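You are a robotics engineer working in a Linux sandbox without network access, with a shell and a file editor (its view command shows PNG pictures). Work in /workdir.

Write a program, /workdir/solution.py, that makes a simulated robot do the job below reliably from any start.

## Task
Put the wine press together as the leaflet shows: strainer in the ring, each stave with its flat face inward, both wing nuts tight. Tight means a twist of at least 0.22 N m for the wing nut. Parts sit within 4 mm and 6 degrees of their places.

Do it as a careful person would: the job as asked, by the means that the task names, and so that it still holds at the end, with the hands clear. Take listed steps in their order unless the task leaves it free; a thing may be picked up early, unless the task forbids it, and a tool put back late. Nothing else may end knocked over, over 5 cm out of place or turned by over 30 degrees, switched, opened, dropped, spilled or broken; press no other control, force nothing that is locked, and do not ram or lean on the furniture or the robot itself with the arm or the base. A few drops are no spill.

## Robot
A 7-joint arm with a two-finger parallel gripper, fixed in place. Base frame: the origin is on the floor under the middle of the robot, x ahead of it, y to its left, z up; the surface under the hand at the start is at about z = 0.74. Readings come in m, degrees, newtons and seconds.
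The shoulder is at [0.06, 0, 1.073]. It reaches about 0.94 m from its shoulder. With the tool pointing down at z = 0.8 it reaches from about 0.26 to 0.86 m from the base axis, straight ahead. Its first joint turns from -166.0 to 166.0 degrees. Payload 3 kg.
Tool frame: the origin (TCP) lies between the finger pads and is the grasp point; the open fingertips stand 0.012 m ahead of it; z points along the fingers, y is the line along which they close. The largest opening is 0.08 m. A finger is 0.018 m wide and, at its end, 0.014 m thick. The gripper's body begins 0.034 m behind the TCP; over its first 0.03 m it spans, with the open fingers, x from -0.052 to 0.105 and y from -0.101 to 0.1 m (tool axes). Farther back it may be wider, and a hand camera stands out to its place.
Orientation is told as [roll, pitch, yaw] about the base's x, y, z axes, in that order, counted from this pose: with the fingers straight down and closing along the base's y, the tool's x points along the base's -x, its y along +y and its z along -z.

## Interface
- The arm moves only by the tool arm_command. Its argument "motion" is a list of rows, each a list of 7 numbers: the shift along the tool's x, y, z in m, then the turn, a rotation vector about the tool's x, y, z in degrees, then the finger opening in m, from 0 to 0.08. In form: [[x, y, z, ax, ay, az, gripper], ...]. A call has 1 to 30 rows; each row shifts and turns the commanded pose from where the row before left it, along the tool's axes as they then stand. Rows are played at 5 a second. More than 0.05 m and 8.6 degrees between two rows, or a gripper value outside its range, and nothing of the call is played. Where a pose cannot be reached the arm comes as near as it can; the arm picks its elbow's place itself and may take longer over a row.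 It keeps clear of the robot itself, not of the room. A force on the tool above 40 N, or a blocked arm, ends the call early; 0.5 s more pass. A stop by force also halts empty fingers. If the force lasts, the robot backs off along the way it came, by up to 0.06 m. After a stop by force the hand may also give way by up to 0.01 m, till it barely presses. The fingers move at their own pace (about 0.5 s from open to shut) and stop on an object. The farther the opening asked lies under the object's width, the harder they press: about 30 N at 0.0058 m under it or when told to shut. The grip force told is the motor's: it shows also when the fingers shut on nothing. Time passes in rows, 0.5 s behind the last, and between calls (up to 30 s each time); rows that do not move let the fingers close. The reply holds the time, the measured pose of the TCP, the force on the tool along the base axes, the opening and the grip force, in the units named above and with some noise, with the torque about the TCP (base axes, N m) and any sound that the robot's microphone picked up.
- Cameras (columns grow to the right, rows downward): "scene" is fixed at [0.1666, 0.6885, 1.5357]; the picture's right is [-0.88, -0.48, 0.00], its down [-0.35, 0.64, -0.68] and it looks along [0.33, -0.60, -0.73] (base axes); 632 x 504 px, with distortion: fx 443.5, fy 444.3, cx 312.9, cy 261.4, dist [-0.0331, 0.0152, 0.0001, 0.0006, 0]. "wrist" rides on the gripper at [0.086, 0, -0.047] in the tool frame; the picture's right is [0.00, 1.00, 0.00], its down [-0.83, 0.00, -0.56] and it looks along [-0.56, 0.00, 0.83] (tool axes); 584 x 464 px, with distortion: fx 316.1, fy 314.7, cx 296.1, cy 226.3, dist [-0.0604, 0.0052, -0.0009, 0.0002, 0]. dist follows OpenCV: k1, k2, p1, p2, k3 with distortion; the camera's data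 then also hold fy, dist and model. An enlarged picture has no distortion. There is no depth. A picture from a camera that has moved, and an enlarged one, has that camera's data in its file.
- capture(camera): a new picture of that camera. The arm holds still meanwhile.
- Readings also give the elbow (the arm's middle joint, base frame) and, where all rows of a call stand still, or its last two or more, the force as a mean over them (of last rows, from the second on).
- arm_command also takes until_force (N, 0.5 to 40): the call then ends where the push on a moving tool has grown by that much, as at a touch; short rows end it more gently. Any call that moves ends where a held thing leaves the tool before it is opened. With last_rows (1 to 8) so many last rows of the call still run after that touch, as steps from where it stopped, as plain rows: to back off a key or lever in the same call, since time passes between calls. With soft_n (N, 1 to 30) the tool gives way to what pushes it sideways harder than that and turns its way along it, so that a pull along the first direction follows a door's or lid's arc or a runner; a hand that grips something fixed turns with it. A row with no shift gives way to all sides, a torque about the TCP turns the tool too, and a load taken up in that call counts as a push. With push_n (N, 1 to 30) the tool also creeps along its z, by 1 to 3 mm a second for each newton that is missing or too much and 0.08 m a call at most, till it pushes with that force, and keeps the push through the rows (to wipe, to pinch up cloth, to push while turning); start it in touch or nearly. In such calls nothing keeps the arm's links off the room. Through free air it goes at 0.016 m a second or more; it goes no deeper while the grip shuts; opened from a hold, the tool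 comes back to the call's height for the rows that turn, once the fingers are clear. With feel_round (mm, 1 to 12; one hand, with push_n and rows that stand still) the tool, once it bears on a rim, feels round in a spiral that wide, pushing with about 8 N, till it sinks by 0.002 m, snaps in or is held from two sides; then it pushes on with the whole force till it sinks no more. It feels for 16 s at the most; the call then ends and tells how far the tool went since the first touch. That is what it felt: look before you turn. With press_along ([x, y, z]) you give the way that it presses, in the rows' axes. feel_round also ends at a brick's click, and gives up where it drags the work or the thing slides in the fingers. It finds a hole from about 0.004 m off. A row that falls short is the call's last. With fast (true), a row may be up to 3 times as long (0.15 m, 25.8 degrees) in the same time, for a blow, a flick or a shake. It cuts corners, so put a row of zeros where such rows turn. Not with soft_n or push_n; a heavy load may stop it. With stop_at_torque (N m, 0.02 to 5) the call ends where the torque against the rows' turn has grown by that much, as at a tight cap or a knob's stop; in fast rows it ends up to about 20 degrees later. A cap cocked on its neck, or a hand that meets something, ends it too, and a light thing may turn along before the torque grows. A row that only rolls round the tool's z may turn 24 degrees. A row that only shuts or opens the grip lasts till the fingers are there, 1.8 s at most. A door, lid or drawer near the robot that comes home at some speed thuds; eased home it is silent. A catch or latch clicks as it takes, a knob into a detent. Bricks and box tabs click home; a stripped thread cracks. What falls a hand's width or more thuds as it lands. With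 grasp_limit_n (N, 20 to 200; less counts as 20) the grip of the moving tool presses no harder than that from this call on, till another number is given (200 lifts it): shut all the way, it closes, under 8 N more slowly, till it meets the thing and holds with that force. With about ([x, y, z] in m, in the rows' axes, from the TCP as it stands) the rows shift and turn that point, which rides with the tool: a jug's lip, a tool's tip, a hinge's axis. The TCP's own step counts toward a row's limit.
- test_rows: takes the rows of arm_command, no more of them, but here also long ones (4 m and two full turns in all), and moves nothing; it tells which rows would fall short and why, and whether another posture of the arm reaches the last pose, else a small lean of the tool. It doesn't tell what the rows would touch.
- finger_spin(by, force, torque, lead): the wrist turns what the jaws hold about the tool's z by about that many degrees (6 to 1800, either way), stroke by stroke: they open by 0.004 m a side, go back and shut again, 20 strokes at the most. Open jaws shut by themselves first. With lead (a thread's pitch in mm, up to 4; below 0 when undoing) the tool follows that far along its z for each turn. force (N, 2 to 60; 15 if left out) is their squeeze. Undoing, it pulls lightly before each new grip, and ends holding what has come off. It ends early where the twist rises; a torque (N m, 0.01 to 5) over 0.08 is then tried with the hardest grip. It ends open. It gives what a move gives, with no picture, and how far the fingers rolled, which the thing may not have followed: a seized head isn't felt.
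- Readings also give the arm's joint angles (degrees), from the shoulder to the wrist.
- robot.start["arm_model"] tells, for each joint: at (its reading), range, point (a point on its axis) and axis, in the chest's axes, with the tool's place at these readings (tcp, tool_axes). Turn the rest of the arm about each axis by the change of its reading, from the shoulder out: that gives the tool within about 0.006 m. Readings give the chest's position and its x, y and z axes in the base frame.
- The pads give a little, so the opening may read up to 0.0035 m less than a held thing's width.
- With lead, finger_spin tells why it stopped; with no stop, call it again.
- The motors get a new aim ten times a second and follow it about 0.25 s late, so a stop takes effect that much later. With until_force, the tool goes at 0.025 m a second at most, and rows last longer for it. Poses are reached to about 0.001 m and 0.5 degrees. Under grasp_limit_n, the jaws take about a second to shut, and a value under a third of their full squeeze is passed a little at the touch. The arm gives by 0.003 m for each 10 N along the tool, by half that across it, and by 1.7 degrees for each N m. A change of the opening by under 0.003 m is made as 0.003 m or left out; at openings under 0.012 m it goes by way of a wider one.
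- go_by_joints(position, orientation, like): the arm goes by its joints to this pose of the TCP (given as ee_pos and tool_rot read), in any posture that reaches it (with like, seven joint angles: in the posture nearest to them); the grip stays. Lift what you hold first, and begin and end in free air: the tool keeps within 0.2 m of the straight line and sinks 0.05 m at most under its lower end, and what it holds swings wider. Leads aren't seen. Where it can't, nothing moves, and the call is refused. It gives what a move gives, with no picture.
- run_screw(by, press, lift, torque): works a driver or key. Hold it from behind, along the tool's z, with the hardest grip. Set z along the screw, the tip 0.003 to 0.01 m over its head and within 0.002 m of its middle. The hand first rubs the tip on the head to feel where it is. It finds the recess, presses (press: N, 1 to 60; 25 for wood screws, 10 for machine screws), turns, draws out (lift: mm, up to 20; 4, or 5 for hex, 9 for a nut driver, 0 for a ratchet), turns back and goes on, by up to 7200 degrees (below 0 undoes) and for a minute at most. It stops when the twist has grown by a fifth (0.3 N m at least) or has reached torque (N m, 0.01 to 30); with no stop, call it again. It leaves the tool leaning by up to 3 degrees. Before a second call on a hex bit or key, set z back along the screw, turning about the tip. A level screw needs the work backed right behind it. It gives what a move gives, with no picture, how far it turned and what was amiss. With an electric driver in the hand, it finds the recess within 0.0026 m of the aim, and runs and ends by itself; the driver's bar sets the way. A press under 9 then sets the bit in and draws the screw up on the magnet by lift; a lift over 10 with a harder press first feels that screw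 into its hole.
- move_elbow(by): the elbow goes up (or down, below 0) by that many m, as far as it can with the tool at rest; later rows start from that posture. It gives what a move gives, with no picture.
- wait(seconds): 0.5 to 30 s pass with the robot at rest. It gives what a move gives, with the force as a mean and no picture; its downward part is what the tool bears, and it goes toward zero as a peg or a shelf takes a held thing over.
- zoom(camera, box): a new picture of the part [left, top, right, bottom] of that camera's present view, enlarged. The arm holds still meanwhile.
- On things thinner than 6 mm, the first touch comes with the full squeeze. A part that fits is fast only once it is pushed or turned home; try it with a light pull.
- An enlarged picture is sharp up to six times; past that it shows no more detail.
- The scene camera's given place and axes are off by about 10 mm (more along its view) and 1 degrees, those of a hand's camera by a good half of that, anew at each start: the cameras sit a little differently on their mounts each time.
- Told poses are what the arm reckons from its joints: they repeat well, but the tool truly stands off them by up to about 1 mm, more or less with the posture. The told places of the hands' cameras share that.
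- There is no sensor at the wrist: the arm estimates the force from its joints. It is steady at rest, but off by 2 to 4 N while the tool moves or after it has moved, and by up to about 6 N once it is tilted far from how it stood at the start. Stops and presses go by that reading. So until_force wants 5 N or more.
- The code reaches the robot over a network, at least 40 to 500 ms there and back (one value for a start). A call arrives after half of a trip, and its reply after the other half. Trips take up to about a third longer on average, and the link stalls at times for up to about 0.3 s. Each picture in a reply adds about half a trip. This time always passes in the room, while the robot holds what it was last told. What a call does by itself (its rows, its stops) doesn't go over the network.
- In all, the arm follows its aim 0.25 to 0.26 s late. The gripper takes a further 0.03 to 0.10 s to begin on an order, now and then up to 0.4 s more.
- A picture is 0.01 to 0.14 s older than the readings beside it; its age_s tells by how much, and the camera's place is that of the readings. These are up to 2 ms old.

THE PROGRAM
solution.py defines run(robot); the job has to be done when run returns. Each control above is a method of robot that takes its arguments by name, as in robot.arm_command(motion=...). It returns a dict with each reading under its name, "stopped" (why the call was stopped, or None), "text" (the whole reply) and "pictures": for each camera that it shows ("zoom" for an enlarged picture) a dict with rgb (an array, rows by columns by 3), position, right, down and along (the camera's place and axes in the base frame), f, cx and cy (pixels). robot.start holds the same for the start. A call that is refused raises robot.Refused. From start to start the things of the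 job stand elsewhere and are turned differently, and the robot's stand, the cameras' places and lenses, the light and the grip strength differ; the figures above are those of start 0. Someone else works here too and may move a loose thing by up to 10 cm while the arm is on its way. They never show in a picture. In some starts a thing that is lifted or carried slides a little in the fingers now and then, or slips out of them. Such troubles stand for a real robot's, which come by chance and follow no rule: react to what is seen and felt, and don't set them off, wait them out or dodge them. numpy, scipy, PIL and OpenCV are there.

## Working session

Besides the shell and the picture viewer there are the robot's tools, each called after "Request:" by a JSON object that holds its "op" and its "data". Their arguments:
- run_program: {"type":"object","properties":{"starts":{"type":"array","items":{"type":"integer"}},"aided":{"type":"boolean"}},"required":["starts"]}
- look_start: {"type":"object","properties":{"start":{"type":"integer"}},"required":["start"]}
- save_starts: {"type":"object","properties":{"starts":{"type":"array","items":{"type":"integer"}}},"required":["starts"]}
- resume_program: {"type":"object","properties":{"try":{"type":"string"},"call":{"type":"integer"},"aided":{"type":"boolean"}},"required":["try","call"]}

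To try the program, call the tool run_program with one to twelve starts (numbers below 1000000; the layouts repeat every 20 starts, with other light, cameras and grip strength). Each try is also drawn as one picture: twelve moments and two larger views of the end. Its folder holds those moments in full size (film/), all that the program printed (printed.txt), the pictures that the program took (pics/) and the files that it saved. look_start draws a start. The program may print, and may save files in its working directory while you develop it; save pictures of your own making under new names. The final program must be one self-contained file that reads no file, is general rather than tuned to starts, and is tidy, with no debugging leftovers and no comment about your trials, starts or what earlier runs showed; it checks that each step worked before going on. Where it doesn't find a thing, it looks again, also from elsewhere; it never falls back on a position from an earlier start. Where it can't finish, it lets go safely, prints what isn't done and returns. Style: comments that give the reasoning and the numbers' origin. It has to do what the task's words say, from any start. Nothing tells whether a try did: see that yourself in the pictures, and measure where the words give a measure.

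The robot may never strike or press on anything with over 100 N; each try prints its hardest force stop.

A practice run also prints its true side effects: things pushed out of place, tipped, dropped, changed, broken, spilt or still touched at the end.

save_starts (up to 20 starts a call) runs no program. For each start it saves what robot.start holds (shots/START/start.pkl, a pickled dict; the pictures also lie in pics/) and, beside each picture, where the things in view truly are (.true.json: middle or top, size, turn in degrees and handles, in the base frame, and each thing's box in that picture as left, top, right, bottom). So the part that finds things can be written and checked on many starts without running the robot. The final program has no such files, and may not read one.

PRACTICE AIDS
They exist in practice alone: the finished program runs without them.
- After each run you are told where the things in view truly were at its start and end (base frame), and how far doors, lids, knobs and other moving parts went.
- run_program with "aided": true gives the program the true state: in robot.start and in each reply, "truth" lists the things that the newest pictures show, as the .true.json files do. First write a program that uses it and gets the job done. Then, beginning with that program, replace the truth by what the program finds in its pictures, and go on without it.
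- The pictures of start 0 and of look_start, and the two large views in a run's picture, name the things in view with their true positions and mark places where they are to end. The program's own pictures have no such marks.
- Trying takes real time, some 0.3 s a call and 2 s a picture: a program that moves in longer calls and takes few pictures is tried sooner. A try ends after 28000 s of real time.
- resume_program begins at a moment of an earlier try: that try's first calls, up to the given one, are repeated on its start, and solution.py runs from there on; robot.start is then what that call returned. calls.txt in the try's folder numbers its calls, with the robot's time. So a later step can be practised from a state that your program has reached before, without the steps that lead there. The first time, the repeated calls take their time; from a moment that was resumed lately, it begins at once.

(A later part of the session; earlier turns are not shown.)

```bash
cd /workdir && cat src/d_bench.py
```

```text
# ------------------------------------------------------------- what is on the table

class Part:
    """A thing and where it is believed to be.  rests are the ways in which it can lie on the
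    table, each with the height of the section that shows best from above.  Within the radius
    blind, that section may be covered by something else."""

    def __init__(self, name, shapes, colour=None, period=0, rests=(), blind=0.0):
        self.name, self.shapes, self.round = name, shapes, shapes in (HOOP, STRAINER, STUD)
        self.points = surface(shapes)
        self.middle = (self.points.min(0) + self.points.max(0)) / 2
        self.size = norm(self.points - self.middle).max()
        cover = place([Tube(0, blind, 0, 1)], STANDING)
        self.rests = [(rest, Stencil(place(shapes, rest), height, colour, period, cover)) for rest, height in rests]
        self.pose = None
        self.carrier = None   # the part that it sits in
        self.lost = False     # it fell, and its pose is only a guess
        self.attempts = 0     # at mounting it

    def body(self):
        return place(self.shapes, self.pose)

    def cloud(self):
        return apply(self.pose, self.points)

    def centre(self):
        return apply(self.pose, self.middle)

    def root(self):
        return self.carrier.root() if self.carrier else self


def copies(part, count):
    return [copy.copy(part) for _ in range(count)]


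def bodies(parts):
    return [item for part in parts for item in part.body()]


def resting(shapes, pose):
    """A pose with the same turn in which a part lies on the plane z = 0, with its middle over the origin."""
    points = surface(shapes)
    middle = apply(pose, (points.min(0) + points.max(0)) / 2)
    return shift(-middle[0], -middle[1], -apply(pose, points)[:, 2].min()) @ pose


STANDING = np.eye(4)
# A nut lies on its hub with the wings in the air, or is tipped onto them, or stands.
NUT_RESTS = [(resting(NUT, turn(x=90)), HUB_RADIUS), (resting(NUT, turn(x=118)), 0.007), (STANDING, 0.0115)]
STAVE_RESTS = [(resting(STAVE, turn(x=roll) @ turn(y=90)), 0.006) for roll in (0, 180, 90, -90)]

# How far a thing may be off when a fit begins: a shift and a turn in level axes.
ROUGH = [0.004, 0.004, 0.0007, 0, 0, 4]   # after a stencil's match
NEAR = [0.0015, 0.0015, 0.0007, 0, 0, 1.5]   # when it has been measured before
SURE = 0.45   # agreement; a true fit gives 0.6 to 1, and a model laid on bare table 0.1 to 0.25


class Bench:
    """Finds and measures the things on the table, and keeps the hand clear of them."""

    def __init__(self, arm):
        self.arm = arm
        self.table = 0.74   # as the task tells it; the calibration measures it
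        self.tallest = STUD_TOP   # of all that has stood on it
        self.tint = None    # the table's chroma
        self.spots = []     # the points from which all of the table can be seen
        self.top = None     # the table's top, as a body
        self.fixtures = []  # a body: the leaflet's stands, and walls beside the table
        self.pan = Part("pan", PAN, "red", 180, [(STANDING, PAN_FLOOR - 0.001)], blind=RING_OUT)
        self.ring = Part("ring", RING, "grey", 0, [(STANDING, RING_HEIGHT - 0.001)])
        self.strainer = Part("strainer", STRAINER, "grey", 0, [(STANDING, 0.003)])
        self.rack = Part("rack", RACK, "wood", 180, [(STANDING, RACK_TOP - 0.001)])
        self.hoop = Part("hoop", HOOP, "red", 0, [(STANDING, HOOP_HEIGHT / 2)])
        self.crossbar = Part("crossbar", CROSSBAR, "red", 180, [(STANDING, BAR_TOP - 0.001)], blind=0.02)
        self.nuts = copies(Part("wing nut", NUT, "grey", 360, NUT_RESTS), 2)
        self.staves = copies(Part("stave", STAVE, "wood", 180, STAVE_RESTS), 12)
        self.studs = copies(Part("stud", STUD), 2)
        self.loose = [self.pan, self.rack, self.crossbar, self.hoop, self.ring, self.strainer, *self.nuts]
        self.held, self.grasp = None, None   # the part in the fingers, and its pose in the tool
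        self.setbacks = 0   # in the present step

    def known(self, *but):
        if self.held:
            self.held.pose = self.arm.pose @ self.grasp
        return [part for part in self.loose + self.staves + self.studs if part.pose is not None and part not in but]

    def family(self, part):
        """A part and all that sits in it."""
        return [part] + [member for other in self.known() if other.carrier is part for member in self.family(other)]

    def put(self, part, pose):
        """Believe a part to be elsewhere, with all that sits in it."""
        for member in self.family(part)[1:]:
            member.pose = pose @ inv(part.pose) @ member.pose
        part.pose = pose

    # -- clearance

    def leeway(self, points):
        return distance(points, self.fixtures).min()

    def room(self, points, *but):
        """The least distance from points to the known things, up to 15 mm."""
        least = min(0.015, self.leeway(points))
        for part in self.known(self.held, *but):
            if part.lost:
                continue
            near = points[norm(points - part.centre()) < part.size + max(least, 0)]
            if len(near):
                least = min(least, distance(near, part.body()).min())
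        return least

    def outline(self, tool):
        """Points all over the hand and its load."""
        points = hand_points(self.arm.opening if self.held is None else round(self.arm.width, 3))
        if self.held:
            points = np.vstack([points, apply(self.grasp, self.held.points)])
        return apply(tool, points)

    def ceiling(self):
        """Above this height nothing is in the way, wherever someone may have pushed it."""
        for part in self.known(self.held):
            self.tallest = max(self.tallest, 0 if part.lost else part.cloud()[:, 2].max() - self.table)
        return self.table + self.tallest + 0.015

    def hang(self, tool):
        """How far the hand and its load reach down under the TCP."""
        return tool[2, 3] - self.outline(tool)[:, 2].min()

    def aloft(self, tool):
        """The pose over another in which the hand and its load are above the ceiling."""
        return raised(tool, max(tool[2, 3], self.ceiling() + self.hang(tool)))

    def descend(self, tool, force=6.0):
        """Go straight to a pose, briskly while there is room and then by feel; True at a touch."""
        def roomy(pose):
            points = self.outline(pose)
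            return points[:, 2].min() > self.table + 0.012 and self.room(points) > 0.008

        way = line(self.arm.aim, tool, 0.007)
        free = list(itertools.takewhile(roomy, way))
        # At 0.11 m a second even a blow against something unforeseen stays well under 100 N.
        if len(free) == len(way):
            self.arm.go(tool, pace=0.022)
            return False
        if len(free) > 3:
            self.arm.go(free[-2], pace=0.022)
        return self.arm.feel(tool, force)

    def route(self, start, end):
        """Poses round the base, by way of the table's near part where the fixtures are in the way."""
        for radius in (np.inf, 0.6, 0.5, 0.4):
            A, B = drawn_in(start, radius), drawn_in(end, radius)
            way = arc(start, end) if radius == np.inf else line(start, A) + arc(A, B) + line(B, end)
            least = min(0.005, self.leeway(self.outline(start)), self.leeway(self.outline(end))) - 0.002
            if all(self.leeway(self.outline(pose)) > least for pose in way):
                return way
        raise Stuck("there is no clear way for the hand")

    def travel(self, goal):
        """Up, round the base above all the parts, and down to a pose."""
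        arm = self.arm
        safe = self.ceiling() + max(map(self.hang, [arm.aim, *arc(arm.aim, goal)]))
        start, end = (raised(pose, max(pose[2, 3], safe)) for pose in (arm.aim, goal))
        # A row of rest at the corner keeps the lagging arm from cutting it.
        rise = line(arm.aim, start) + [start] if start[2, 3] > arm.aim[2, 3] + 0.002 else []
        if not arm.follow(rise + self.route(start, end), must=False) or arm.is_twisted():
            # By its joints the arm swings wide, so that is done higher up and well inside the table.
            plumb = [from_polar(polar(pose) * [1, 1, 1, 1, 0, 0]) for pose in (arm.aim, end)]
            high = max(arm.aim[2, 3], safe + 0.05, self.ceiling() + self.hang(plumb[0]) + 0.05)
            A, B = (drawn_in(raised(pose, high), 0.55) for pose in plumb)
            arm.follow(line(arm.aim, raised(arm.aim, high)), must=False)
            if arm.pose[2, 3] < safe - 0.01:
                raise Trouble("the arm cannot rise")
            arm.follow(arc(arm.aim, A), must=False)
            arm.untwist(B)
            arm.follow(arc(arm.aim, end))
        if end[2, 3] > goal[2, 3] + 0.002 and self.descend(goal):
            raise Trouble("the hand met something on its way down")

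    def crowding(self, tool, opening, but):
        """A cost for coming near things with the hand; it is infinite under 1.5 mm."""
        points = apply(tool, hand_points(opening))
        room = self.room(points, *but)
        if room < 0.0015 or points[:, 2].min() < self.table + 0.001:
            return np.inf
        return 10 * (1 - room / 0.015) ** 2 + 100 * max(0, 0.05 - self.leeway(points))

    def choose(self, options, *but):
        """The cheapest of some (cost, opening, legs, ...) that is all in reach and clear.  A leg is a
        list of tool poses, which the hand enters from above and then goes through in straight lines."""
        options, ratings, random = list(options), {}, np.random.default_rng(self.setbacks)

        def rate(measure, tool, *more):
            key = (tool.round(4) + 0.0).tobytes(), measure, more
            if key not in ratings:
                ratings[key] = measure(tool, *more)
            return ratings[key]

        def detour(tool):
            """After a setback chance has a say, so that the next attempt is not just the same."""
            return 0.03 * turning(self.arm.aim, tool) + 3 * self.setbacks * random.random()

        def is_clear(leg, opening):
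            way = [pose for pair in zip([self.aloft(leg[0]), *leg], leg) for pose in line(*pair, 0.01)]
            return strain(way[0]) < np.inf and all(rate(self.crowding, pose, opening, but) < np.inf for pose in way[::-1])

        # Clearance takes long to work out, so it is added only to the options that lead so far.
        queue = [(cost + sum(rate(strain, pose) for leg in legs for pose in leg) + rate(detour, legs[0][0]), 0, i)
                 for i, (cost, _, legs, *_) in enumerate(options)]
        heapq.heapify(queue)
        asked = 0
        while queue and queue[0][0] < np.inf and asked < 30:
            total, done, i = heapq.heappop(queue)
            _, opening, legs, *_ = options[i]
            poses = [pose for leg in legs for pose in leg]
            if done < len(poses):
                heapq.heappush(queue, (total + rate(self.crowding, poses[-1 - done], opening, but), done + 1, i))
            elif all(is_clear(leg, opening) for leg in legs):
                if self.arm.reaches([p for pair in zip([self.arm.aim, *poses], poses) for p in arc(*pair)]):
                    return options[i]
                asked += 1
        raise Stuck("no pose of the hand is both in reach and clear")

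    # -- looking

    def free_sight(self):
        """The line of sight, in the camera's axes, round which the held part hides least."""
        def hidden_share(sight):
            cone = sight + np.vstack([r * heading(np.arange(0, 360, 30)) for r in (0.1, 0.2, 0.3)])
            eye = self.arm.mount
            return hidden(apply(eye, 0.5 * cone), at(eye), place(self.held.shapes, self.grasp)).mean()

        sights = np.array([(0, 0, 1), (0, -0.42, 1), (0.55, -0.25, 1), (-0.55, -0.25, 1)])
        return min(sights, key=hidden_share) if self.held else sights[0]

    def look_at(self, point, yaw=None, pitch=34, height=0.0):
        """Bring a point into plain view, from as low as is safe."""
        options, sight = [], self.free_sight()
        for tilt in (pitch, pitch - 15, pitch - 30, pitch + 15):
            low = self.ceiling() + self.hang(hand_down([0, 0, 0], 0, tilt))
            for turned in range(-180, 180, 30):
                way = turned + (bearing(point - SHOULDER) if yaw is None else yaw)
                cost = 0.5 * abs(tilt - pitch) + (0 if yaw is None else 0.5 * abs(turned))
                options.append((cost, self.arm.opening, [[self.arm.view(point, way, tilt, max(low, height), sight)]]))
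        self.travel(self.choose(options)[2][0][0])
        self.arm.rest()

    def picture_of(self, part, margin=0.008):
        self.known()
        points = part.cloud()[::3]
        return self.arm.picture(np.vstack([points + margin * d for d in (*np.eye(3), *-np.eye(3))]))

    def fitted(self, part, pose, spread, *pictures, frame=None):
        """(agreement, pose) for a part near some pose."""
        frame = level(apply(pose, part.middle), yaw_of(pose)) if frame is None else frame
        others = bodies(other for other in self.known(*self.family(part)) if not other.lost)
        others += moved(bodies(self.family(part)[1:]), pose @ inv(part.pose)) if part.pose is not None else []
        motion, share = fit(pictures, place(part.shapes, pose), frame, np.multiply(spread, [1] * 5 + [not part.round]),
                            others)
        return share, motion @ pose

    def measure(self, part, spread):
        """Fit a part to a picture; it is moved only if the picture bears it out."""
        share, pose = self.fitted(part, part.pose, spread, self.picture_of(part, 0.005 + 2 * max(spread[:3])))
        if share > SURE:
            self.put(part, pose)
        return share > SURE

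    def guesses(self, part, picture, centre, radius):
        """(score, pose) for what looks like a part in a picture and lies clear of the other parts."""
        if self.held:
            picture = copy.copy(picture)
            picture.screen = picture.screen + self.held.body()
        others = [other for other in self.known(*self.family(part)) if other is not self.held and not other.lost]
        twins = [other for other in others if other.shapes is part.shapes]
        larger = [other for other in others if other.size > part.size and other is not self.rack]
        rack, found = bodies(other for other in others if other is self.rack), []
        for rest, stencil in part.rests:
            for score, spot in stencil.matches(picture, self.tint, centre, radius):
                if (score > 0.25 and all(norm((at(spot) - twin.centre())[:2]) > 0.012 for twin in twins)
                        and all(norm((at(spot) - other.centre())[:2]) > 0.4 * other.size for other in larger)):
                    on_rack = distance(at(spot) + 0.01 * UP, rack) < 0
                    found.append((score, shift(z=RACK_TOP * on_rack) @ spot @ rest))
        return sorted(found, key=lambda guess: -guess[0])

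    def identify(self, part, pose, spread=ROUGH):
        """Look closely where a part seems to be; True if it is there."""
        self.put(part, pose)
        self.fill_rack()
        self.look_at(part.centre())
        picture = self.picture_of(part, 0.03)
        trials = []
        for _, guess in [(0, pose)] + self.guesses(part, picture, np.r_[part.centre()[:2], self.table], 0.03):
            if part is self.pan:
                guess = self.with_spout(guess, picture)
            elif part is self.rack:
                guess = min(guess, guess @ turn(z=180), key=lambda T: abs(wrap(yaw_of(T) - yaw_of(pose))))
            for yaw in (0, 10, 20) if part is self.ring else (0,):   # the stencil does not tell the slots
                trials.append(self.fitted(part, swung(guess, apply(guess, part.middle), yaw),
                                          self.play_of(part, guess, spread), picture))
        share, pose = max(trials, key=lambda trial: trial[0])
        if share > SURE:
            self.put(part, pose)
            part.lost = False
        return share > SURE

    def play_of(self, part, pose, spread):
        """A lying nut can rock on its hub, a stave has play in its hole, and what has fallen onto
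        something else may lie aslant."""
        if part.lost and apply(pose, part.points)[:, 2].min() > self.table + 0.01:
            return np.add(spread, [0, 0, 0.004, 4, 4, 0])
        if part.shapes is NUT:
            return np.add(spread, [0, 0, -0.0004, 2, 7, 2] if lean_of(pose) > 45 else [0, 0, -0.0004, 0, 0, 4])
        return np.add(spread, [0, 0, 0, 1, 1, 0]) if part.shapes is STAVE else spread

    def with_spout(self, pose, picture):
        """Of the pan's two ways round, the one that has red paint where the spout belongs."""
        def paint(way):
            patch = apply(way, SPOUT + np.stack(np.meshgrid([-0.004, 0, 0.004], [-0.01, -0.005, 0], [0]), -1)[:, :, 0])
            return material("red", chroma(picture.sample(picture.project(patch))) - self.tint).mean()
        return max(pose, pose @ turn(z=180), key=paint)

    def overview(self, spot):
        """A wide picture from half a metre over a point of the table."""
        self.look_at(spot, bearing(spot - SHOULDER), height=self.table + 0.42)
        return self.arm.picture()

    def find(self, part, spread=ROUGH):
        """Measure a part, or what it sits in: where it was, else round there, else anywhere on the table."""
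        part = part.root()
        before = part.pose
        if before is not None and self.identify(part, before, spread):
            return
        spots = self.spots
        if before is not None:
            near = np.r_[part.centre()[:2], self.table]
            spots = [near] + sorted(spots, key=lambda spot: norm(spot - near))
        for spot in spots:
            for _, pose in self.guesses(part, self.overview(spot), spot, 0.42)[:3]:
                if part is self.rack and before is not None and abs(wrap(yaw_of(pose) - yaw_of(before))) > 90:
                    pose = pose @ turn(z=180)   # the rack is alike both ways round, but its staves are not
                if distance(at(pose), self.top) < 0 and self.identify(part, pose, spread):
                    return
        if before is not None:
            self.put(part, before)
        raise Trouble(f"the {part.name} is nowhere to be seen")

    def review(self):
        """Check the tall things in view before the hand goes down among them.  False if one was not
        where it had been, and the arm has gone to look for it."""
        picture = self.arm.picture()
        for part in (self.pan, self.rack, self.crossbar):
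            if part in self.known(self.held) and part.carrier is None and not part.lost:
                points = part.cloud()[::5]
                covered = hidden(points, picture.eye, picture.screen + bodies(self.known(*self.family(part))))
                in_view = np.mean(picture.inside(picture.project(points), 10) & ~covered) > 0.75
                if in_view and self.fitted(part, part.pose, NEAR, picture)[0] < SURE:
                    before = part.pose
                    self.find(part)
                    if norm(part.cloud() - apply(before, part.points)).max() > 0.004:
                        return False
        return True

    # -- first steps

    def survey(self):
        """Look over the table and note where the parts seem to be.  The fixed camera is too coarse
        for them, but it is aimed at the work place."""
        scene = Picture(self.arm.robot.start["pictures"]["scene"])
        middle = bearing(apply(scene.pose, [0, 0, (self.table - scene.eye[2]) / scene.pose[2, 2]]) - SHOULDER)
        # A picture spans 70 degrees of the arm's round, so that the first three overlap by half and
        # reach to the table's sides.  The others give a second look.
        self.spots = [np.r_[(SHOULDER + radius * heading(np.clip(middle + side, -150, 150)))[:2], self.table]
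                      for side, radius in ((-36, 0.54), (0, 0.54), (36, 0.54), (18, 0.62), (-18, 0.62))]
        views = [(self.overview(spot), spot) for spot in self.spots[:3]]
        flats = [flat_view(picture, spot, 0.15, 0.01) for picture, spot in views]
        self.tint = np.median(np.vstack([chroma(colours[seen]) for colours, seen, _ in flats]), 0)
        self.map_table(views, middle)
        self.map_stands([picture for picture, _ in views])
        for part in self.loose:
            found = [guess for picture, spot in views for guess in self.guesses(part, picture, spot, 0.42)[:1]]
            part.pose = max(found, key=lambda guess: guess[0], default=(0, None))[1]
        self.fill_rack()

    def map_table(self, views, ahead):
        """Find the table's edges.  What stands beside it is not known, so the hand may pass its sides
        by 6 cm at most."""
        bare = []
        for picture, spot in views:
            colours, seen, points = flat_view(picture, spot, 0.6, 0.008)
            # The floor can be of the table's hue, but it is much lighter.
            light = colours.mean(-1) - np.median(colours[seen & (norm(points - spot) < 0.2)].mean(-1))
            like = seen & (norm(chroma(colours) - self.tint) < 0.07) & (light < 0.4)
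            _, labels, stats, _ = cv2.connectedComponentsWithStats(
                cv2.morphologyEx(like.astype(np.uint8), cv2.MORPH_OPEN, np.ones((3, 3))))
            bare.append(points[labels == 1 + stats[1:, cv2.CC_STAT_AREA].argmax()])
        bare = np.vstack(bare)

        def edge(way):
            """How suddenly, and how far along a bearing, the bare wood begins."""
            counts, depths = np.histogram(bare @ heading(way), np.arange(-1.5, 1.5, 0.02))
            rises = counts[2:] - counts[:-2]
            return rises.max(), depths[1 + rises.argmax()]

        yaw = max(ahead + np.arange(-45, 46), key=lambda way: edge(way)[0])
        frame, near = level(UP * self.table, yaw), edge(yaw)[1]
        local = apply(inv(frame), bare)
        (_, right, _), (far, left, _) = np.percentile(local[local[:, 0] > near], [0.2, 99.8], axis=0)
        self.top = place([box(near, far, right, left, -1, 1)], frame)
        self.fixtures = place([box(-2, 2, left + 0.06, 3, -1, 2), box(-2, 2, -3, right - 0.06, -1, 2)], frame)

    def map_stands(self, pictures):
        """Find the leaflet's stands by the straight edge of card at their feet.  They face the robot's
        side of the table, or have their backs to it."""
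        ahead = yaw_of(self.top[0][1])
        back = np.r_[(SHOULDER + 0.8 * heading(ahead))[:2], self.table]
        self.look_at(back, ahead, 5, self.table + 0.42)
        askew, feet = turn(z=ahead - 35), []
        stencil = Stencil(place(STAND_FOOT, askew), 0.005, "grey", 70, place(BEHIND_FOOT, askew), 0.005)
        found = [(score, pose @ askew, picture) for picture in [*pictures, self.arm.picture()]
                 for score, pose in stencil.matches(picture, self.tint, back, 0.6, 4) if score > 0.45]
        for _, foot, picture in sorted(found, key=lambda match: -match[0]):
            before = apply(foot, [[-0.03, y, 0] for y in (-0.15, 0, 0.15)])
            if distance(before, self.top).max() < 0.03 and all(norm(at(foot) - other) > 0.35 for other in feet):
                colours, seen, points = flat_view(picture, at(foot), 0.25, 0.005)
                colours = colours[seen & (distance(points, place(STAND_FOOT, foot @ shift(0.03, 0, -0.005))) < 0)]
                printed = np.sum(chroma(colours)[:, 0] > self.tint[0] + 0.1) > 40   # its drawings are red and brown
                self.fixtures += place(STANDS[printed], foot)
                feet.append(at(foot))

    def calibrate(self):
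        """The camera sits some millimetres off its told place.  The ring has sharp edges, and seen
        from all sides it has to be in one place, which tells that error and the table's height."""
        unknown = [0.004, 0.004, 0.004, 0.7, 0.7, 3]
        self.find(self.ring, unknown)
        pictures, poses = [], []
        for yaw, pitch in ((-80, -5), (0, 45), (20, -10), (95, 0), (180, 0)):
            self.look_at(self.ring.centre(), bearing(self.ring.centre() - SHOULDER) + yaw, pitch)
            picture = self.picture_of(self.ring, 0.015)
            share, pose = self.fitted(self.ring, self.ring.pose, unknown, picture)
            if share > 0.7:
                pictures.append(picture)
                poses.append(pose)
        if len(pictures) < 4:
            raise Trouble("the ring was not to be seen from enough sides")
        correction, pose, wander = solve_camera(pictures, RING, poses, self.table)
        if wander > 0.001:
            raise Trouble("the ring did not stay where it was")
        self.arm.correction, self.ring.pose, self.table = correction, pose, pose[2, 3]
        self.arm.match_frames(pictures)
        for part in self.loose:
            if part.pose is not None:
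                self.put(part, shift(z=self.table - part.cloud()[:, 2].min()) @ part.pose)

    def fill_rack(self):
        for stave, hole in zip(self.staves, RACK_HOLES):
            if self.rack.pose is not None and stave.pose is None:
                stave.pose, stave.carrier = self.rack.pose @ hole, self.rack

    def count_staves(self):
        """Find the rack, and see from the side which way the staves in it face."""
        self.find(self.rack)
        ways = [yaw_of(self.rack.pose) + side for side in (90, -90)]
        self.look_at(self.rack.centre() + UP * 0.06,
                     min(ways, key=lambda way: abs(wrap(way - bearing(self.rack.centre() - SHOULDER) - 20))), 10)
        picture = self.picture_of(self.rack, 0.06)
        leads = np.array([self.lead_of_other_face(stave, picture) for stave in self.staves])
        for stave, lead in zip(self.staves, leads):
            if lead + leads.mean() > 0:   # where one is hard to make out, its fellows speak for it
                stave.pose = stave.pose @ turn(z=180)

    def lead_of_other_face(self, stave, picture):
        """How much better a stave fits a picture when it is turned about."""
        spread = [0.0007, 0.0007, 0.0005, 0.7, 0.7, 1]
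        this, other = (self.fitted(stave, stave.pose @ turn(z=yaw), spread, picture)[0] for yaw in (0, 180))
        return other - this
```

```bash
cd /workdir && cat src/e_handler.py
```

```text
# ------------------------------------------------------------------- pick and place

class Seat:
    """Where a part is to go.

    poses are in the carrier's axes, or in the base frame if there is none, and any of them will do.
    entry is how far above its seat the part meets the rim that guides it.  drops are the heights at
    which it may be let go, and twist is how far it has to be turned clockwise before that.  vantage
    is the step of the tool that brings the seat into sight where the part hides it."""

    def __init__(self, carrier, poses, entry=0.0, drops=(0.0,), twist=0, costs=None, vantage=(0, 0, 0)):
        self.carrier, self.poses, self.entry, self.drops, self.twist = carrier, poses, entry, drops, twist
        self.costs, self.vantage = costs or [0] * len(poses), shift(*vantage)

    def placed(self, pose):
        return self.carrier.pose @ pose if self.carrier else pose

    def ways(self, grasp):
        """(cost, legs, seat pose, drop) for each way to set in a part that is held so."""
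        for (pose, cost), drop in itertools.product(zip(self.poses, self.costs), self.drops):
            goal = self.placed(pose)
            tool = shift(z=drop) @ goal @ inv(grasp)
            if tool[2, 2] > -0.45:
                continue
            turned = [swung(tool, at(goal), -angle) for angle in range(self.twist, 0, -25)]
            yield cost + 500 * drop, [[tool, *turned[::-1]]], pose, drop

    def miss(self, part):
        """The shift from the nearest seat pose to a part, and the angle between the two."""
        errors = [(part.centre() - apply(self.placed(pose), part.middle), as_step(inv(self.placed(pose)) @ part.pose))
                  for pose in self.poses]
        return min(((gap, norm(d[3:5] if part.round else d[3:])) for gap, d in errors),
                   key=lambda error: norm(error[0]) + 0.001 * error[1])


class Landing(Seat):
    """Spots of the table for a part.  If it is laid down, the hand has to get at it again with a lean of
    30 degrees, from which it can be stood up."""

    def __init__(self, part, poses, costs):
        super().__init__(None, poses, costs=costs)
        self.middle = part.middle

    def ways(self, grasp):
        for cost, legs, pose, drop in super().ways(grasp):
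            if 45 < lean_of(pose) < 135:
                legs = legs + [[hand_down(apply(pose, self.middle) + 0.015 * UP, bearing(pose[:3, 2]), 30)]]
            yield cost, legs, pose, drop


def turns(pose, period):
    return [pose @ turn(z=yaw) for yaw in range(0, 360, period)]


# A grip is (cost, opening, width of the part, tool pose in the part's axes).

def wall_grips(radius, width, top):
    """On a ring's wall, between two slots.  It takes 10 mm of wall to keep the far side from sagging."""
    return [(abs(pitch), width + 0.014, width,
             turn(z=angle) @ hand_down([radius, 0, top + FINGERTIP - 0.01], yaw, pitch))
            for angle in range(15, 360, 30) for yaw in (90, -90) for pitch in (0, 12)]


def stave_grip(yaw, pitch, depth):
    """The fingertips' lowest corner is depth under the top, and the pads' middle on the stave's axis."""
    hand = hand_down([0, 0, 0], yaw, pitch)
    corner = FINGERTIP * np.cos(np.radians(pitch)) + 0.009 * abs(np.sin(np.radians(pitch)))
    return shift(*-0.006 * hand[:2, 2], STAVE_LENGTH - depth + corner) @ hand


RING_GRIPS = wall_grips((RING_IN + RING_OUT) / 2, RING_OUT - RING_IN, RING_HEIGHT)
HOOP_GRIPS = wall_grips((HOOP_IN + HOOP_OUT) / 2, HOOP_OUT - HOOP_IN, HOOP_HEIGHT)
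STRAINER_GRIPS = [(0, 0.035, 0.018, hand_down([0, 0, KNOB_TOP - 0.005], yaw, pitch))
                  for yaw in range(0, 360, 30) for pitch in (0, -12, 12, 25)]
CROSSBAR_GRIPS = [(0, 0.04, 0.02, hand_down([0, 0, HANDLE_HEIGHT], yaw, pitch)) for yaw in (0, 180) for pitch in (0, -8, 8)]
# Across its thickness a stave can be set in between its neighbours.  A deep grip holds best, but next
# to a post the hand has to stay higher, above the step.  Across its width, the fingers have to stay
# above the neighbours.
STAVE_GRIPS = [(cost + 0.1 * abs(pitch), width + 0.008, width, shift(middle) @ stave_grip(yaw + half, pitch, depth))
               for cost, width, middle, yaw, depth in ((0, 0.013, 0.0015, 90, 0.03), (12, 0.01, 0, 90, 0.0135),
                                                       (24, 0.0238, 0, 0, 0.016), (32, 0.0238, 0, 0, 0.009))
               for half in (0, 180) for pitch in range(-60, 61, 10)]

# Across the wings' tips, from any side.  The pads' ends pass the tips' middle by 5 mm, or by less
# where the table is in the way.
NUT_GRIPS = [(cost, 0.058, 2 * WING_REACH, hand_down([0, 0, WING_MIDDLE], yaw, pitch) @ shift(z=-back))
             for cost, back in ((0, 0.0065), (6, 0.009), (15, 0.011)) for yaw in (90, -90)
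             for pitch in range(-120, 121, 10)]
# Where something is in the way of that, a nut can be moved by its hub: round it if it stands, and by
# its two faces, with one finger between the wings, if it lies.
HUB_GRIPS = [(30, 0.034, 2 * HUB_RADIUS, hand_down([0, 0, 0.014], yaw, pitch))
             for yaw in (0, 180) for pitch in range(-45, 46, 15)]
HUB_GRIPS += [(30, 0.044, 0.0145, shift(z=0.007) @ turn(x=side + tipped) @ hand_down([0, 0, 0.006], yaw, pitch))
              for side in (90, -90) for tipped in (0, 28, -28) for yaw in (0, 180) for pitch in range(-45, 46, 15)]


def stray_grips():
    """On a stave that lies anyhow.  The flatter the hand comes, the nearer it keeps to the end on its
    side, so that the stave stays clear of the palm.  The fingertips pass its axis by up to 4 mm."""
    grips, stave = [], surface(STAVE)
    for (width, yaw), half, pitch in itertools.product(((0.013, 90), (0.0238, 0)), (0, 180), range(-150, 151, 10)):
        for slide, (cost, past) in itertools.product((0, 0.015, -0.015), ((0, 0.004), (10, 0.001))):
            along = 0.035 * np.cos(np.radians(pitch)) + slide
            tool = hand_down([0.0015, 0, STAVE_LENGTH / 2 + along], yaw + half, pitch) @ shift(z=past - FINGERTIP)
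            tool = tool @ shift(z=-0.009 / np.tan(np.radians(np.clip(abs(wrap(pitch, 180)), 40, 90))))
            if abs(along) < 0.035 and distance(stave, place(hand_shapes(0.08)[4:], tool)).min() > 0.004:
                grips.append((cost + 300 * abs(slide), width + 0.01, width, tool))
    return grips


GRIPS = {"ring": RING_GRIPS, "strainer": STRAINER_GRIPS, "stave": STAVE_GRIPS, "hoop": HOOP_GRIPS,
         "crossbar": CROSSBAR_GRIPS, "wing nut": NUT_GRIPS}
MOVING_GRIPS = {**GRIPS, "stave": stray_grips(), "wing nut": NUT_GRIPS + HUB_GRIPS}
# (cost, pose) in which to set a part down on the table.  From a lean of 30 degrees a nut falls on its
# base; lying down is for when the arm cannot turn a part upright in one go.
LANDINGS = {"stave": [(0, STANDING), (0, OTHER_END_UP)] + [(100, rest) for rest, _ in STAVE_RESTS],
            "wing nut": [(100 if abs(lean) > 30 else 0.3 * abs(lean), resting(NUT, turn(x=lean)))
                         for lean in (0, 15, -15, 28, -28, 90, -90, 118, -118)]}

IN_HAND = [0.0015, 0.0007, 0.002, 1.5, 2.5, 1.5]   # how far a part may shift and turn in the fingers
# Where to try when a part lands on the rim of its seat.  The seats take a part from about 1.3 mm off.
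SEARCH = [np.zeros(3)] * 2 + [radius * heading(angle) for radius in (0.0012, 0.0024) for angle in (0, 180, 60, 240, 120, 300)]


class Handler(Bench):
    """Takes parts, carries them, and sets them in by sight and by feel."""

    def __init__(self, arm):
        super().__init__(arm)
        self.hold_width = 0.0

    def sight(self, part):
        """Measure a part from where the hand is; False if it is not there."""
        before = part.pose
        spread = NEAR if part.carrier else np.multiply(NEAR, [2, 2, 1, 1, 1, 2])
        if not self.measure(part, self.play_of(part, before, spread)):
            return False
        # The ring has 1.5 mm of play in the pan; what has moved it farther has moved the whole press.
        return part is not self.ring or part.carrier is None or norm((at(part.pose) - at(self.pan.pose))[:2]) < 0.003

    def take(self, part, grips, seat):
        """Pick a part up, in a grip with which it can be set into a seat."""
        for _ in range(4):
            options = []
            for grip in grips:
                tool = part.pose @ grip[3]
                if tool[2, 2] < -0.45:
                    leg = [tool @ shift(z=-0.08), tool]
                    options += [(grip[0] + cost, grip[1], [leg, *legs], grip) for cost, legs, *_ in seat.ways(inv(grip[3]))]
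            _, self.arm.opening, ((approach, _), *_), (_, opening, width, hold) = self.choose(options, part)
            self.travel(self.aloft(approach))
            self.arm.rest()
            here, before = self.arm.aim, part.pose
            if not self.review():
                continue
            if self.arm.aim is not here:
                self.travel(here)
                self.arm.rest()
            if not self.sight(part):
                self.find(part)
            elif norm(part.cloud() - apply(before, part.points)).max() < 0.006:
                break
        else:
            raise Trouble(f"the {part.name} is not where it seems to be")
        if any(self.descend(part.pose @ hold @ shift(z=-back)) for back in (0.08, 0.035)):
            raise Trouble(f"the hand met something on its way to the {part.name}")
        self.arm.rest()
        if not self.sight(part):
            raise Trouble(f"the {part.name} is no longer where it was")
        tool = part.pose @ hold
        self.arm.go(tool @ shift(z=-0.028))
        if self.descend(tool) and norm(at(self.arm.pose) - at(tool)) > 0.002:
            raise Trouble(f"the hand met something on its way to the {part.name}")
        self.arm.grip(0.0)
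        # The pads give, so that the opening may read up to 3.5 mm under the width.
        if not width - 0.0035 < self.arm.width < width + 0.2 * opening:
            self.arm.grip(opening)
            raise Trouble(f"the fingers did not close on the {part.name}")
        self.held, self.grasp, self.hold_width = part, inv(self.arm.pose) @ part.pose, self.arm.width
        # The fingers centre the part between them.
        self.grasp = shift(y=-apply(self.grasp, at(hold))[1]) @ self.grasp
        part.carrier = None
        self.arm.go(raised(self.arm.aim, self.arm.aim[2, 3] + 0.024), pace=0.012)

    def check_hold(self):
        """See how the part hangs in the fingers now."""
        part = self.held
        if self.arm.width < 0.002:
            raise Trouble(f"the {part.name} has slipped out of the fingers")
        picture = self.picture_of(part, 0.012)
        spread, motions = np.array(IN_HAND), [shift(z=0.012), *(turn(y=pivot) for pivot in (10, -10, 20, -20))]
        if part.shapes is STAVE:
            # The pads lie flat on it, so that it can only slide and pivot.  The pivot shows at its far end.
            ends = apply(part.pose, [[0, 0, 0.003], [0, 0, STAVE_LENGTH - 0.003]])
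            if hidden(ends, picture.eye, bodies(other for other in self.known(part) if other.shapes is STAVE)).any():
                spread, motions = spread * [0, 0, 1, 0, 0, 0], motions[:1]
            spread = spread * [1, 1, 1, 0.15, 1, 0.15]
        trials = [self.fitted(part, part.pose, spread, picture, frame=self.arm.pose)]
        for motion in [np.eye(4), *motions]:
            if max(share for share, _ in trials) < 0.75:
                share, pose = self.fitted(part, self.arm.pose @ motion @ self.grasp, spread * [3, 1, 3, 2, 2, 1],
                                          picture, frame=self.arm.pose)
                trials.append((share - 0.05, pose))   # a far guess has to do clearly better
        share, pose = max(trials, key=lambda trial: trial[0])
        if share > SURE:
            self.grasp = inv(self.arm.pose) @ pose
        self.known()

    def bring(self, seat):
        """Carry the held part over its seat and measure both; returns the seat pose and the drop."""
        for _ in range(4):
            _, _, ((tool, *_), *_), pose, drop = self.choose((cost, round(self.hold_width + 0.006, 3), *more)
                                                             for cost, *more in seat.ways(self.grasp))
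            self.travel(self.aloft(tool @ seat.vantage))
            self.arm.rest()
            self.check_hold()
            here = self.arm.aim
            if not self.review():
                continue
            if self.arm.aim is not here:
                self.travel(here)
                self.arm.rest()
            if seat.carrier is None or self.sight(seat.carrier):
                return pose, drop
            self.find(seat.carrier)
        raise Trouble(f"the {seat.carrier.name} is not where it seems to be")

    def set_in(self, seat, holds=None):
        """Lower the held part into its seat, trying round about if it lands on the rim.  holds is
        the test of whether it is in, where its height does not tell."""
        pose, drop = self.bring(seat)
        part = self.held

        def tool_at(height, offset=(0, 0, 0)):
            goal = seat.placed(pose)
            if part.round:
                goal = goal @ turn(z=yaw_of(inv(goal) @ self.arm.pose @ self.grasp))
            return shift(*offset) @ shift(z=height) @ goal @ inv(self.grasp)

        for offset in SEARCH:
            # From just over the rim both are measured again, in the posture that counts.
            hover = tool_at(seat.entry + 0.007) @ seat.vantage
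            self.arm.go(raised(tool_at(0) if hover[2, 3] > self.arm.aim[2, 3] else hover,
                               max(hover[2, 3], self.arm.aim[2, 3])))
            if self.descend(hover):
                raise Trouble(f"the {part.name} met something on its way down")
            self.arm.rest()
            self.check_hold()
            if seat.carrier and not self.sight(seat.carrier):
                raise Trouble(f"the {seat.carrier.name} is no longer where it was")
            self.arm.go(raised(tool_at(0, offset), self.arm.aim[2, 3] - 0.003))
            self.descend(tool_at(drop or -0.002, offset))
            height = self.arm.pose[2, 3] - tool_at(0)[2, 3]
            if drop + 0.002 < height < seat.entry - 0.004:   # past the rim, and held up by friction
                self.arm.feel(tool_at(drop or -0.002, offset), 10)
            self.arm.rest()
            if holds:
                if holds(height):
                    return
            else:
                self.check_hold()   # on a rim it may have given way in the fingers
                gap, angle = seat.miss(part)
                if gap[2] < max(drop + 0.003, seat.entry / 2) and angle < 5:
                    return
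            self.arm.go(raised(self.arm.aim, max(self.arm.aim[2, 3] + 0.005, tool_at(seat.entry + 0.005)[2, 3])),
                        pace=0.01)
        raise Trouble(f"the {part.name} does not go in")

    def let_go(self, clear=0.007):
        """Open the fingers just clear of the part and back away from it."""
        part = self.held
        self.known()
        self.held = None
        self.arm.grip(round(self.hold_width + clear, 3))
        self.arm.go(raised(self.arm.aim, self.arm.aim[2, 3] + 0.03), pace=0.015)
        return part

    def free_spots(self, part):
        """Three points of the table that are in easy reach and have the most room round them."""
        radii, ways = (grid.ravel() for grid in np.meshgrid(np.arange(0.36, 0.66, 0.03), np.arange(-150, 150, 4)))
        spots = (SHOULDER + radii[:, None] * heading(ways)) * [1, 1, 0] + UP * self.table
        gaps = [norm(spots[:, None, :2] - other.cloud()[::7, :2]).min(1) for other in self.known(part)]
        room = np.min([*gaps, distance(spots, self.fixtures), -2 * distance(spots, self.top)], axis=0)
        merit = np.minimum(room, 0.16) - 0.15 * abs(radii - 0.5) - 0.05 * norm(spots - part.centre())
        chosen = []
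        for _ in range(3):
            chosen.append(spots[merit.argmax()])
            merit[norm(spots - chosen[-1]) < 0.08] = -np.inf
        return chosen

    def set_down(self, part):
        """Move a part to a free spot of the table, upright if the arm can manage that."""
        landings = LANDINGS.get(part.name, [(0, STANDING)])
        costs, poses = zip(*[(cost + 3 * rank, level(spot, yaw) @ pose) for rank, spot in enumerate(self.free_spots(part))
                             for yaw in range(0, 360, 30) for cost, pose in landings])
        seat = Landing(part, poses, costs)
        if self.held is not part:
            self.take(part, MOVING_GRIPS[part.name], seat)
        self.set_in(seat, lambda height: True)
        self.let_go(0.012)
        self.find(part)

    def install(self, part, seat, holds=None):
        """Bring a part into its seat, by way of the table if it lies badly or hangs badly in the fingers."""
        if part.pose is None or part.lost:
            self.find(part)
        for _ in range(6):
            if self.held or lean_of(part.pose) < 30:
                with contextlib.suppress(Stuck):
                    if self.held is None:
                        self.take(part, GRIPS[part.name], seat)
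                    return self.set_in(seat, holds)
            self.set_down(part)
        raise Stuck(f"the {part.name} cannot be brought to its place")

    def recover(self):
        """After a trouble: note what has fallen, and get clear of whatever was touched."""
        self.arm.rest()
        if self.held and self.arm.width < 0.002:
            self.known()
            part, self.held = self.held, None
            part.lost, part.attempts = True, 0
            while part.cloud()[:, 2].min() > self.table + 0.002 and self.room(part.cloud()) > 0:
                part.pose = shift(z=-0.002) @ part.pose
        rise = np.clip(self.aloft(self.arm.aim)[2, 3] - self.arm.aim[2, 3], 0, 0.03)
        self.arm.play(line(self.arm.aim, raised(self.arm.aim, self.arm.aim[2, 3] + rise), 0.01))

    def press(self, point, depth, force):
        """Push down on a point with the shut fingertips, by depth at most."""
        tips = [hand_down(point, yaw, pitch) @ shift(z=-FINGERTIP) for yaw in range(0, 360, 15) for pitch in (0, 10, -10)]
        _, self.arm.opening, ((above,),) = self.choose((0, 0.0, [[shift(z=0.006) @ tip]]) for tip in tips)
        self.travel(above)
        self.arm.feel(shift(z=-0.006 - depth) @ above, force)
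        self.arm.go(above)
```

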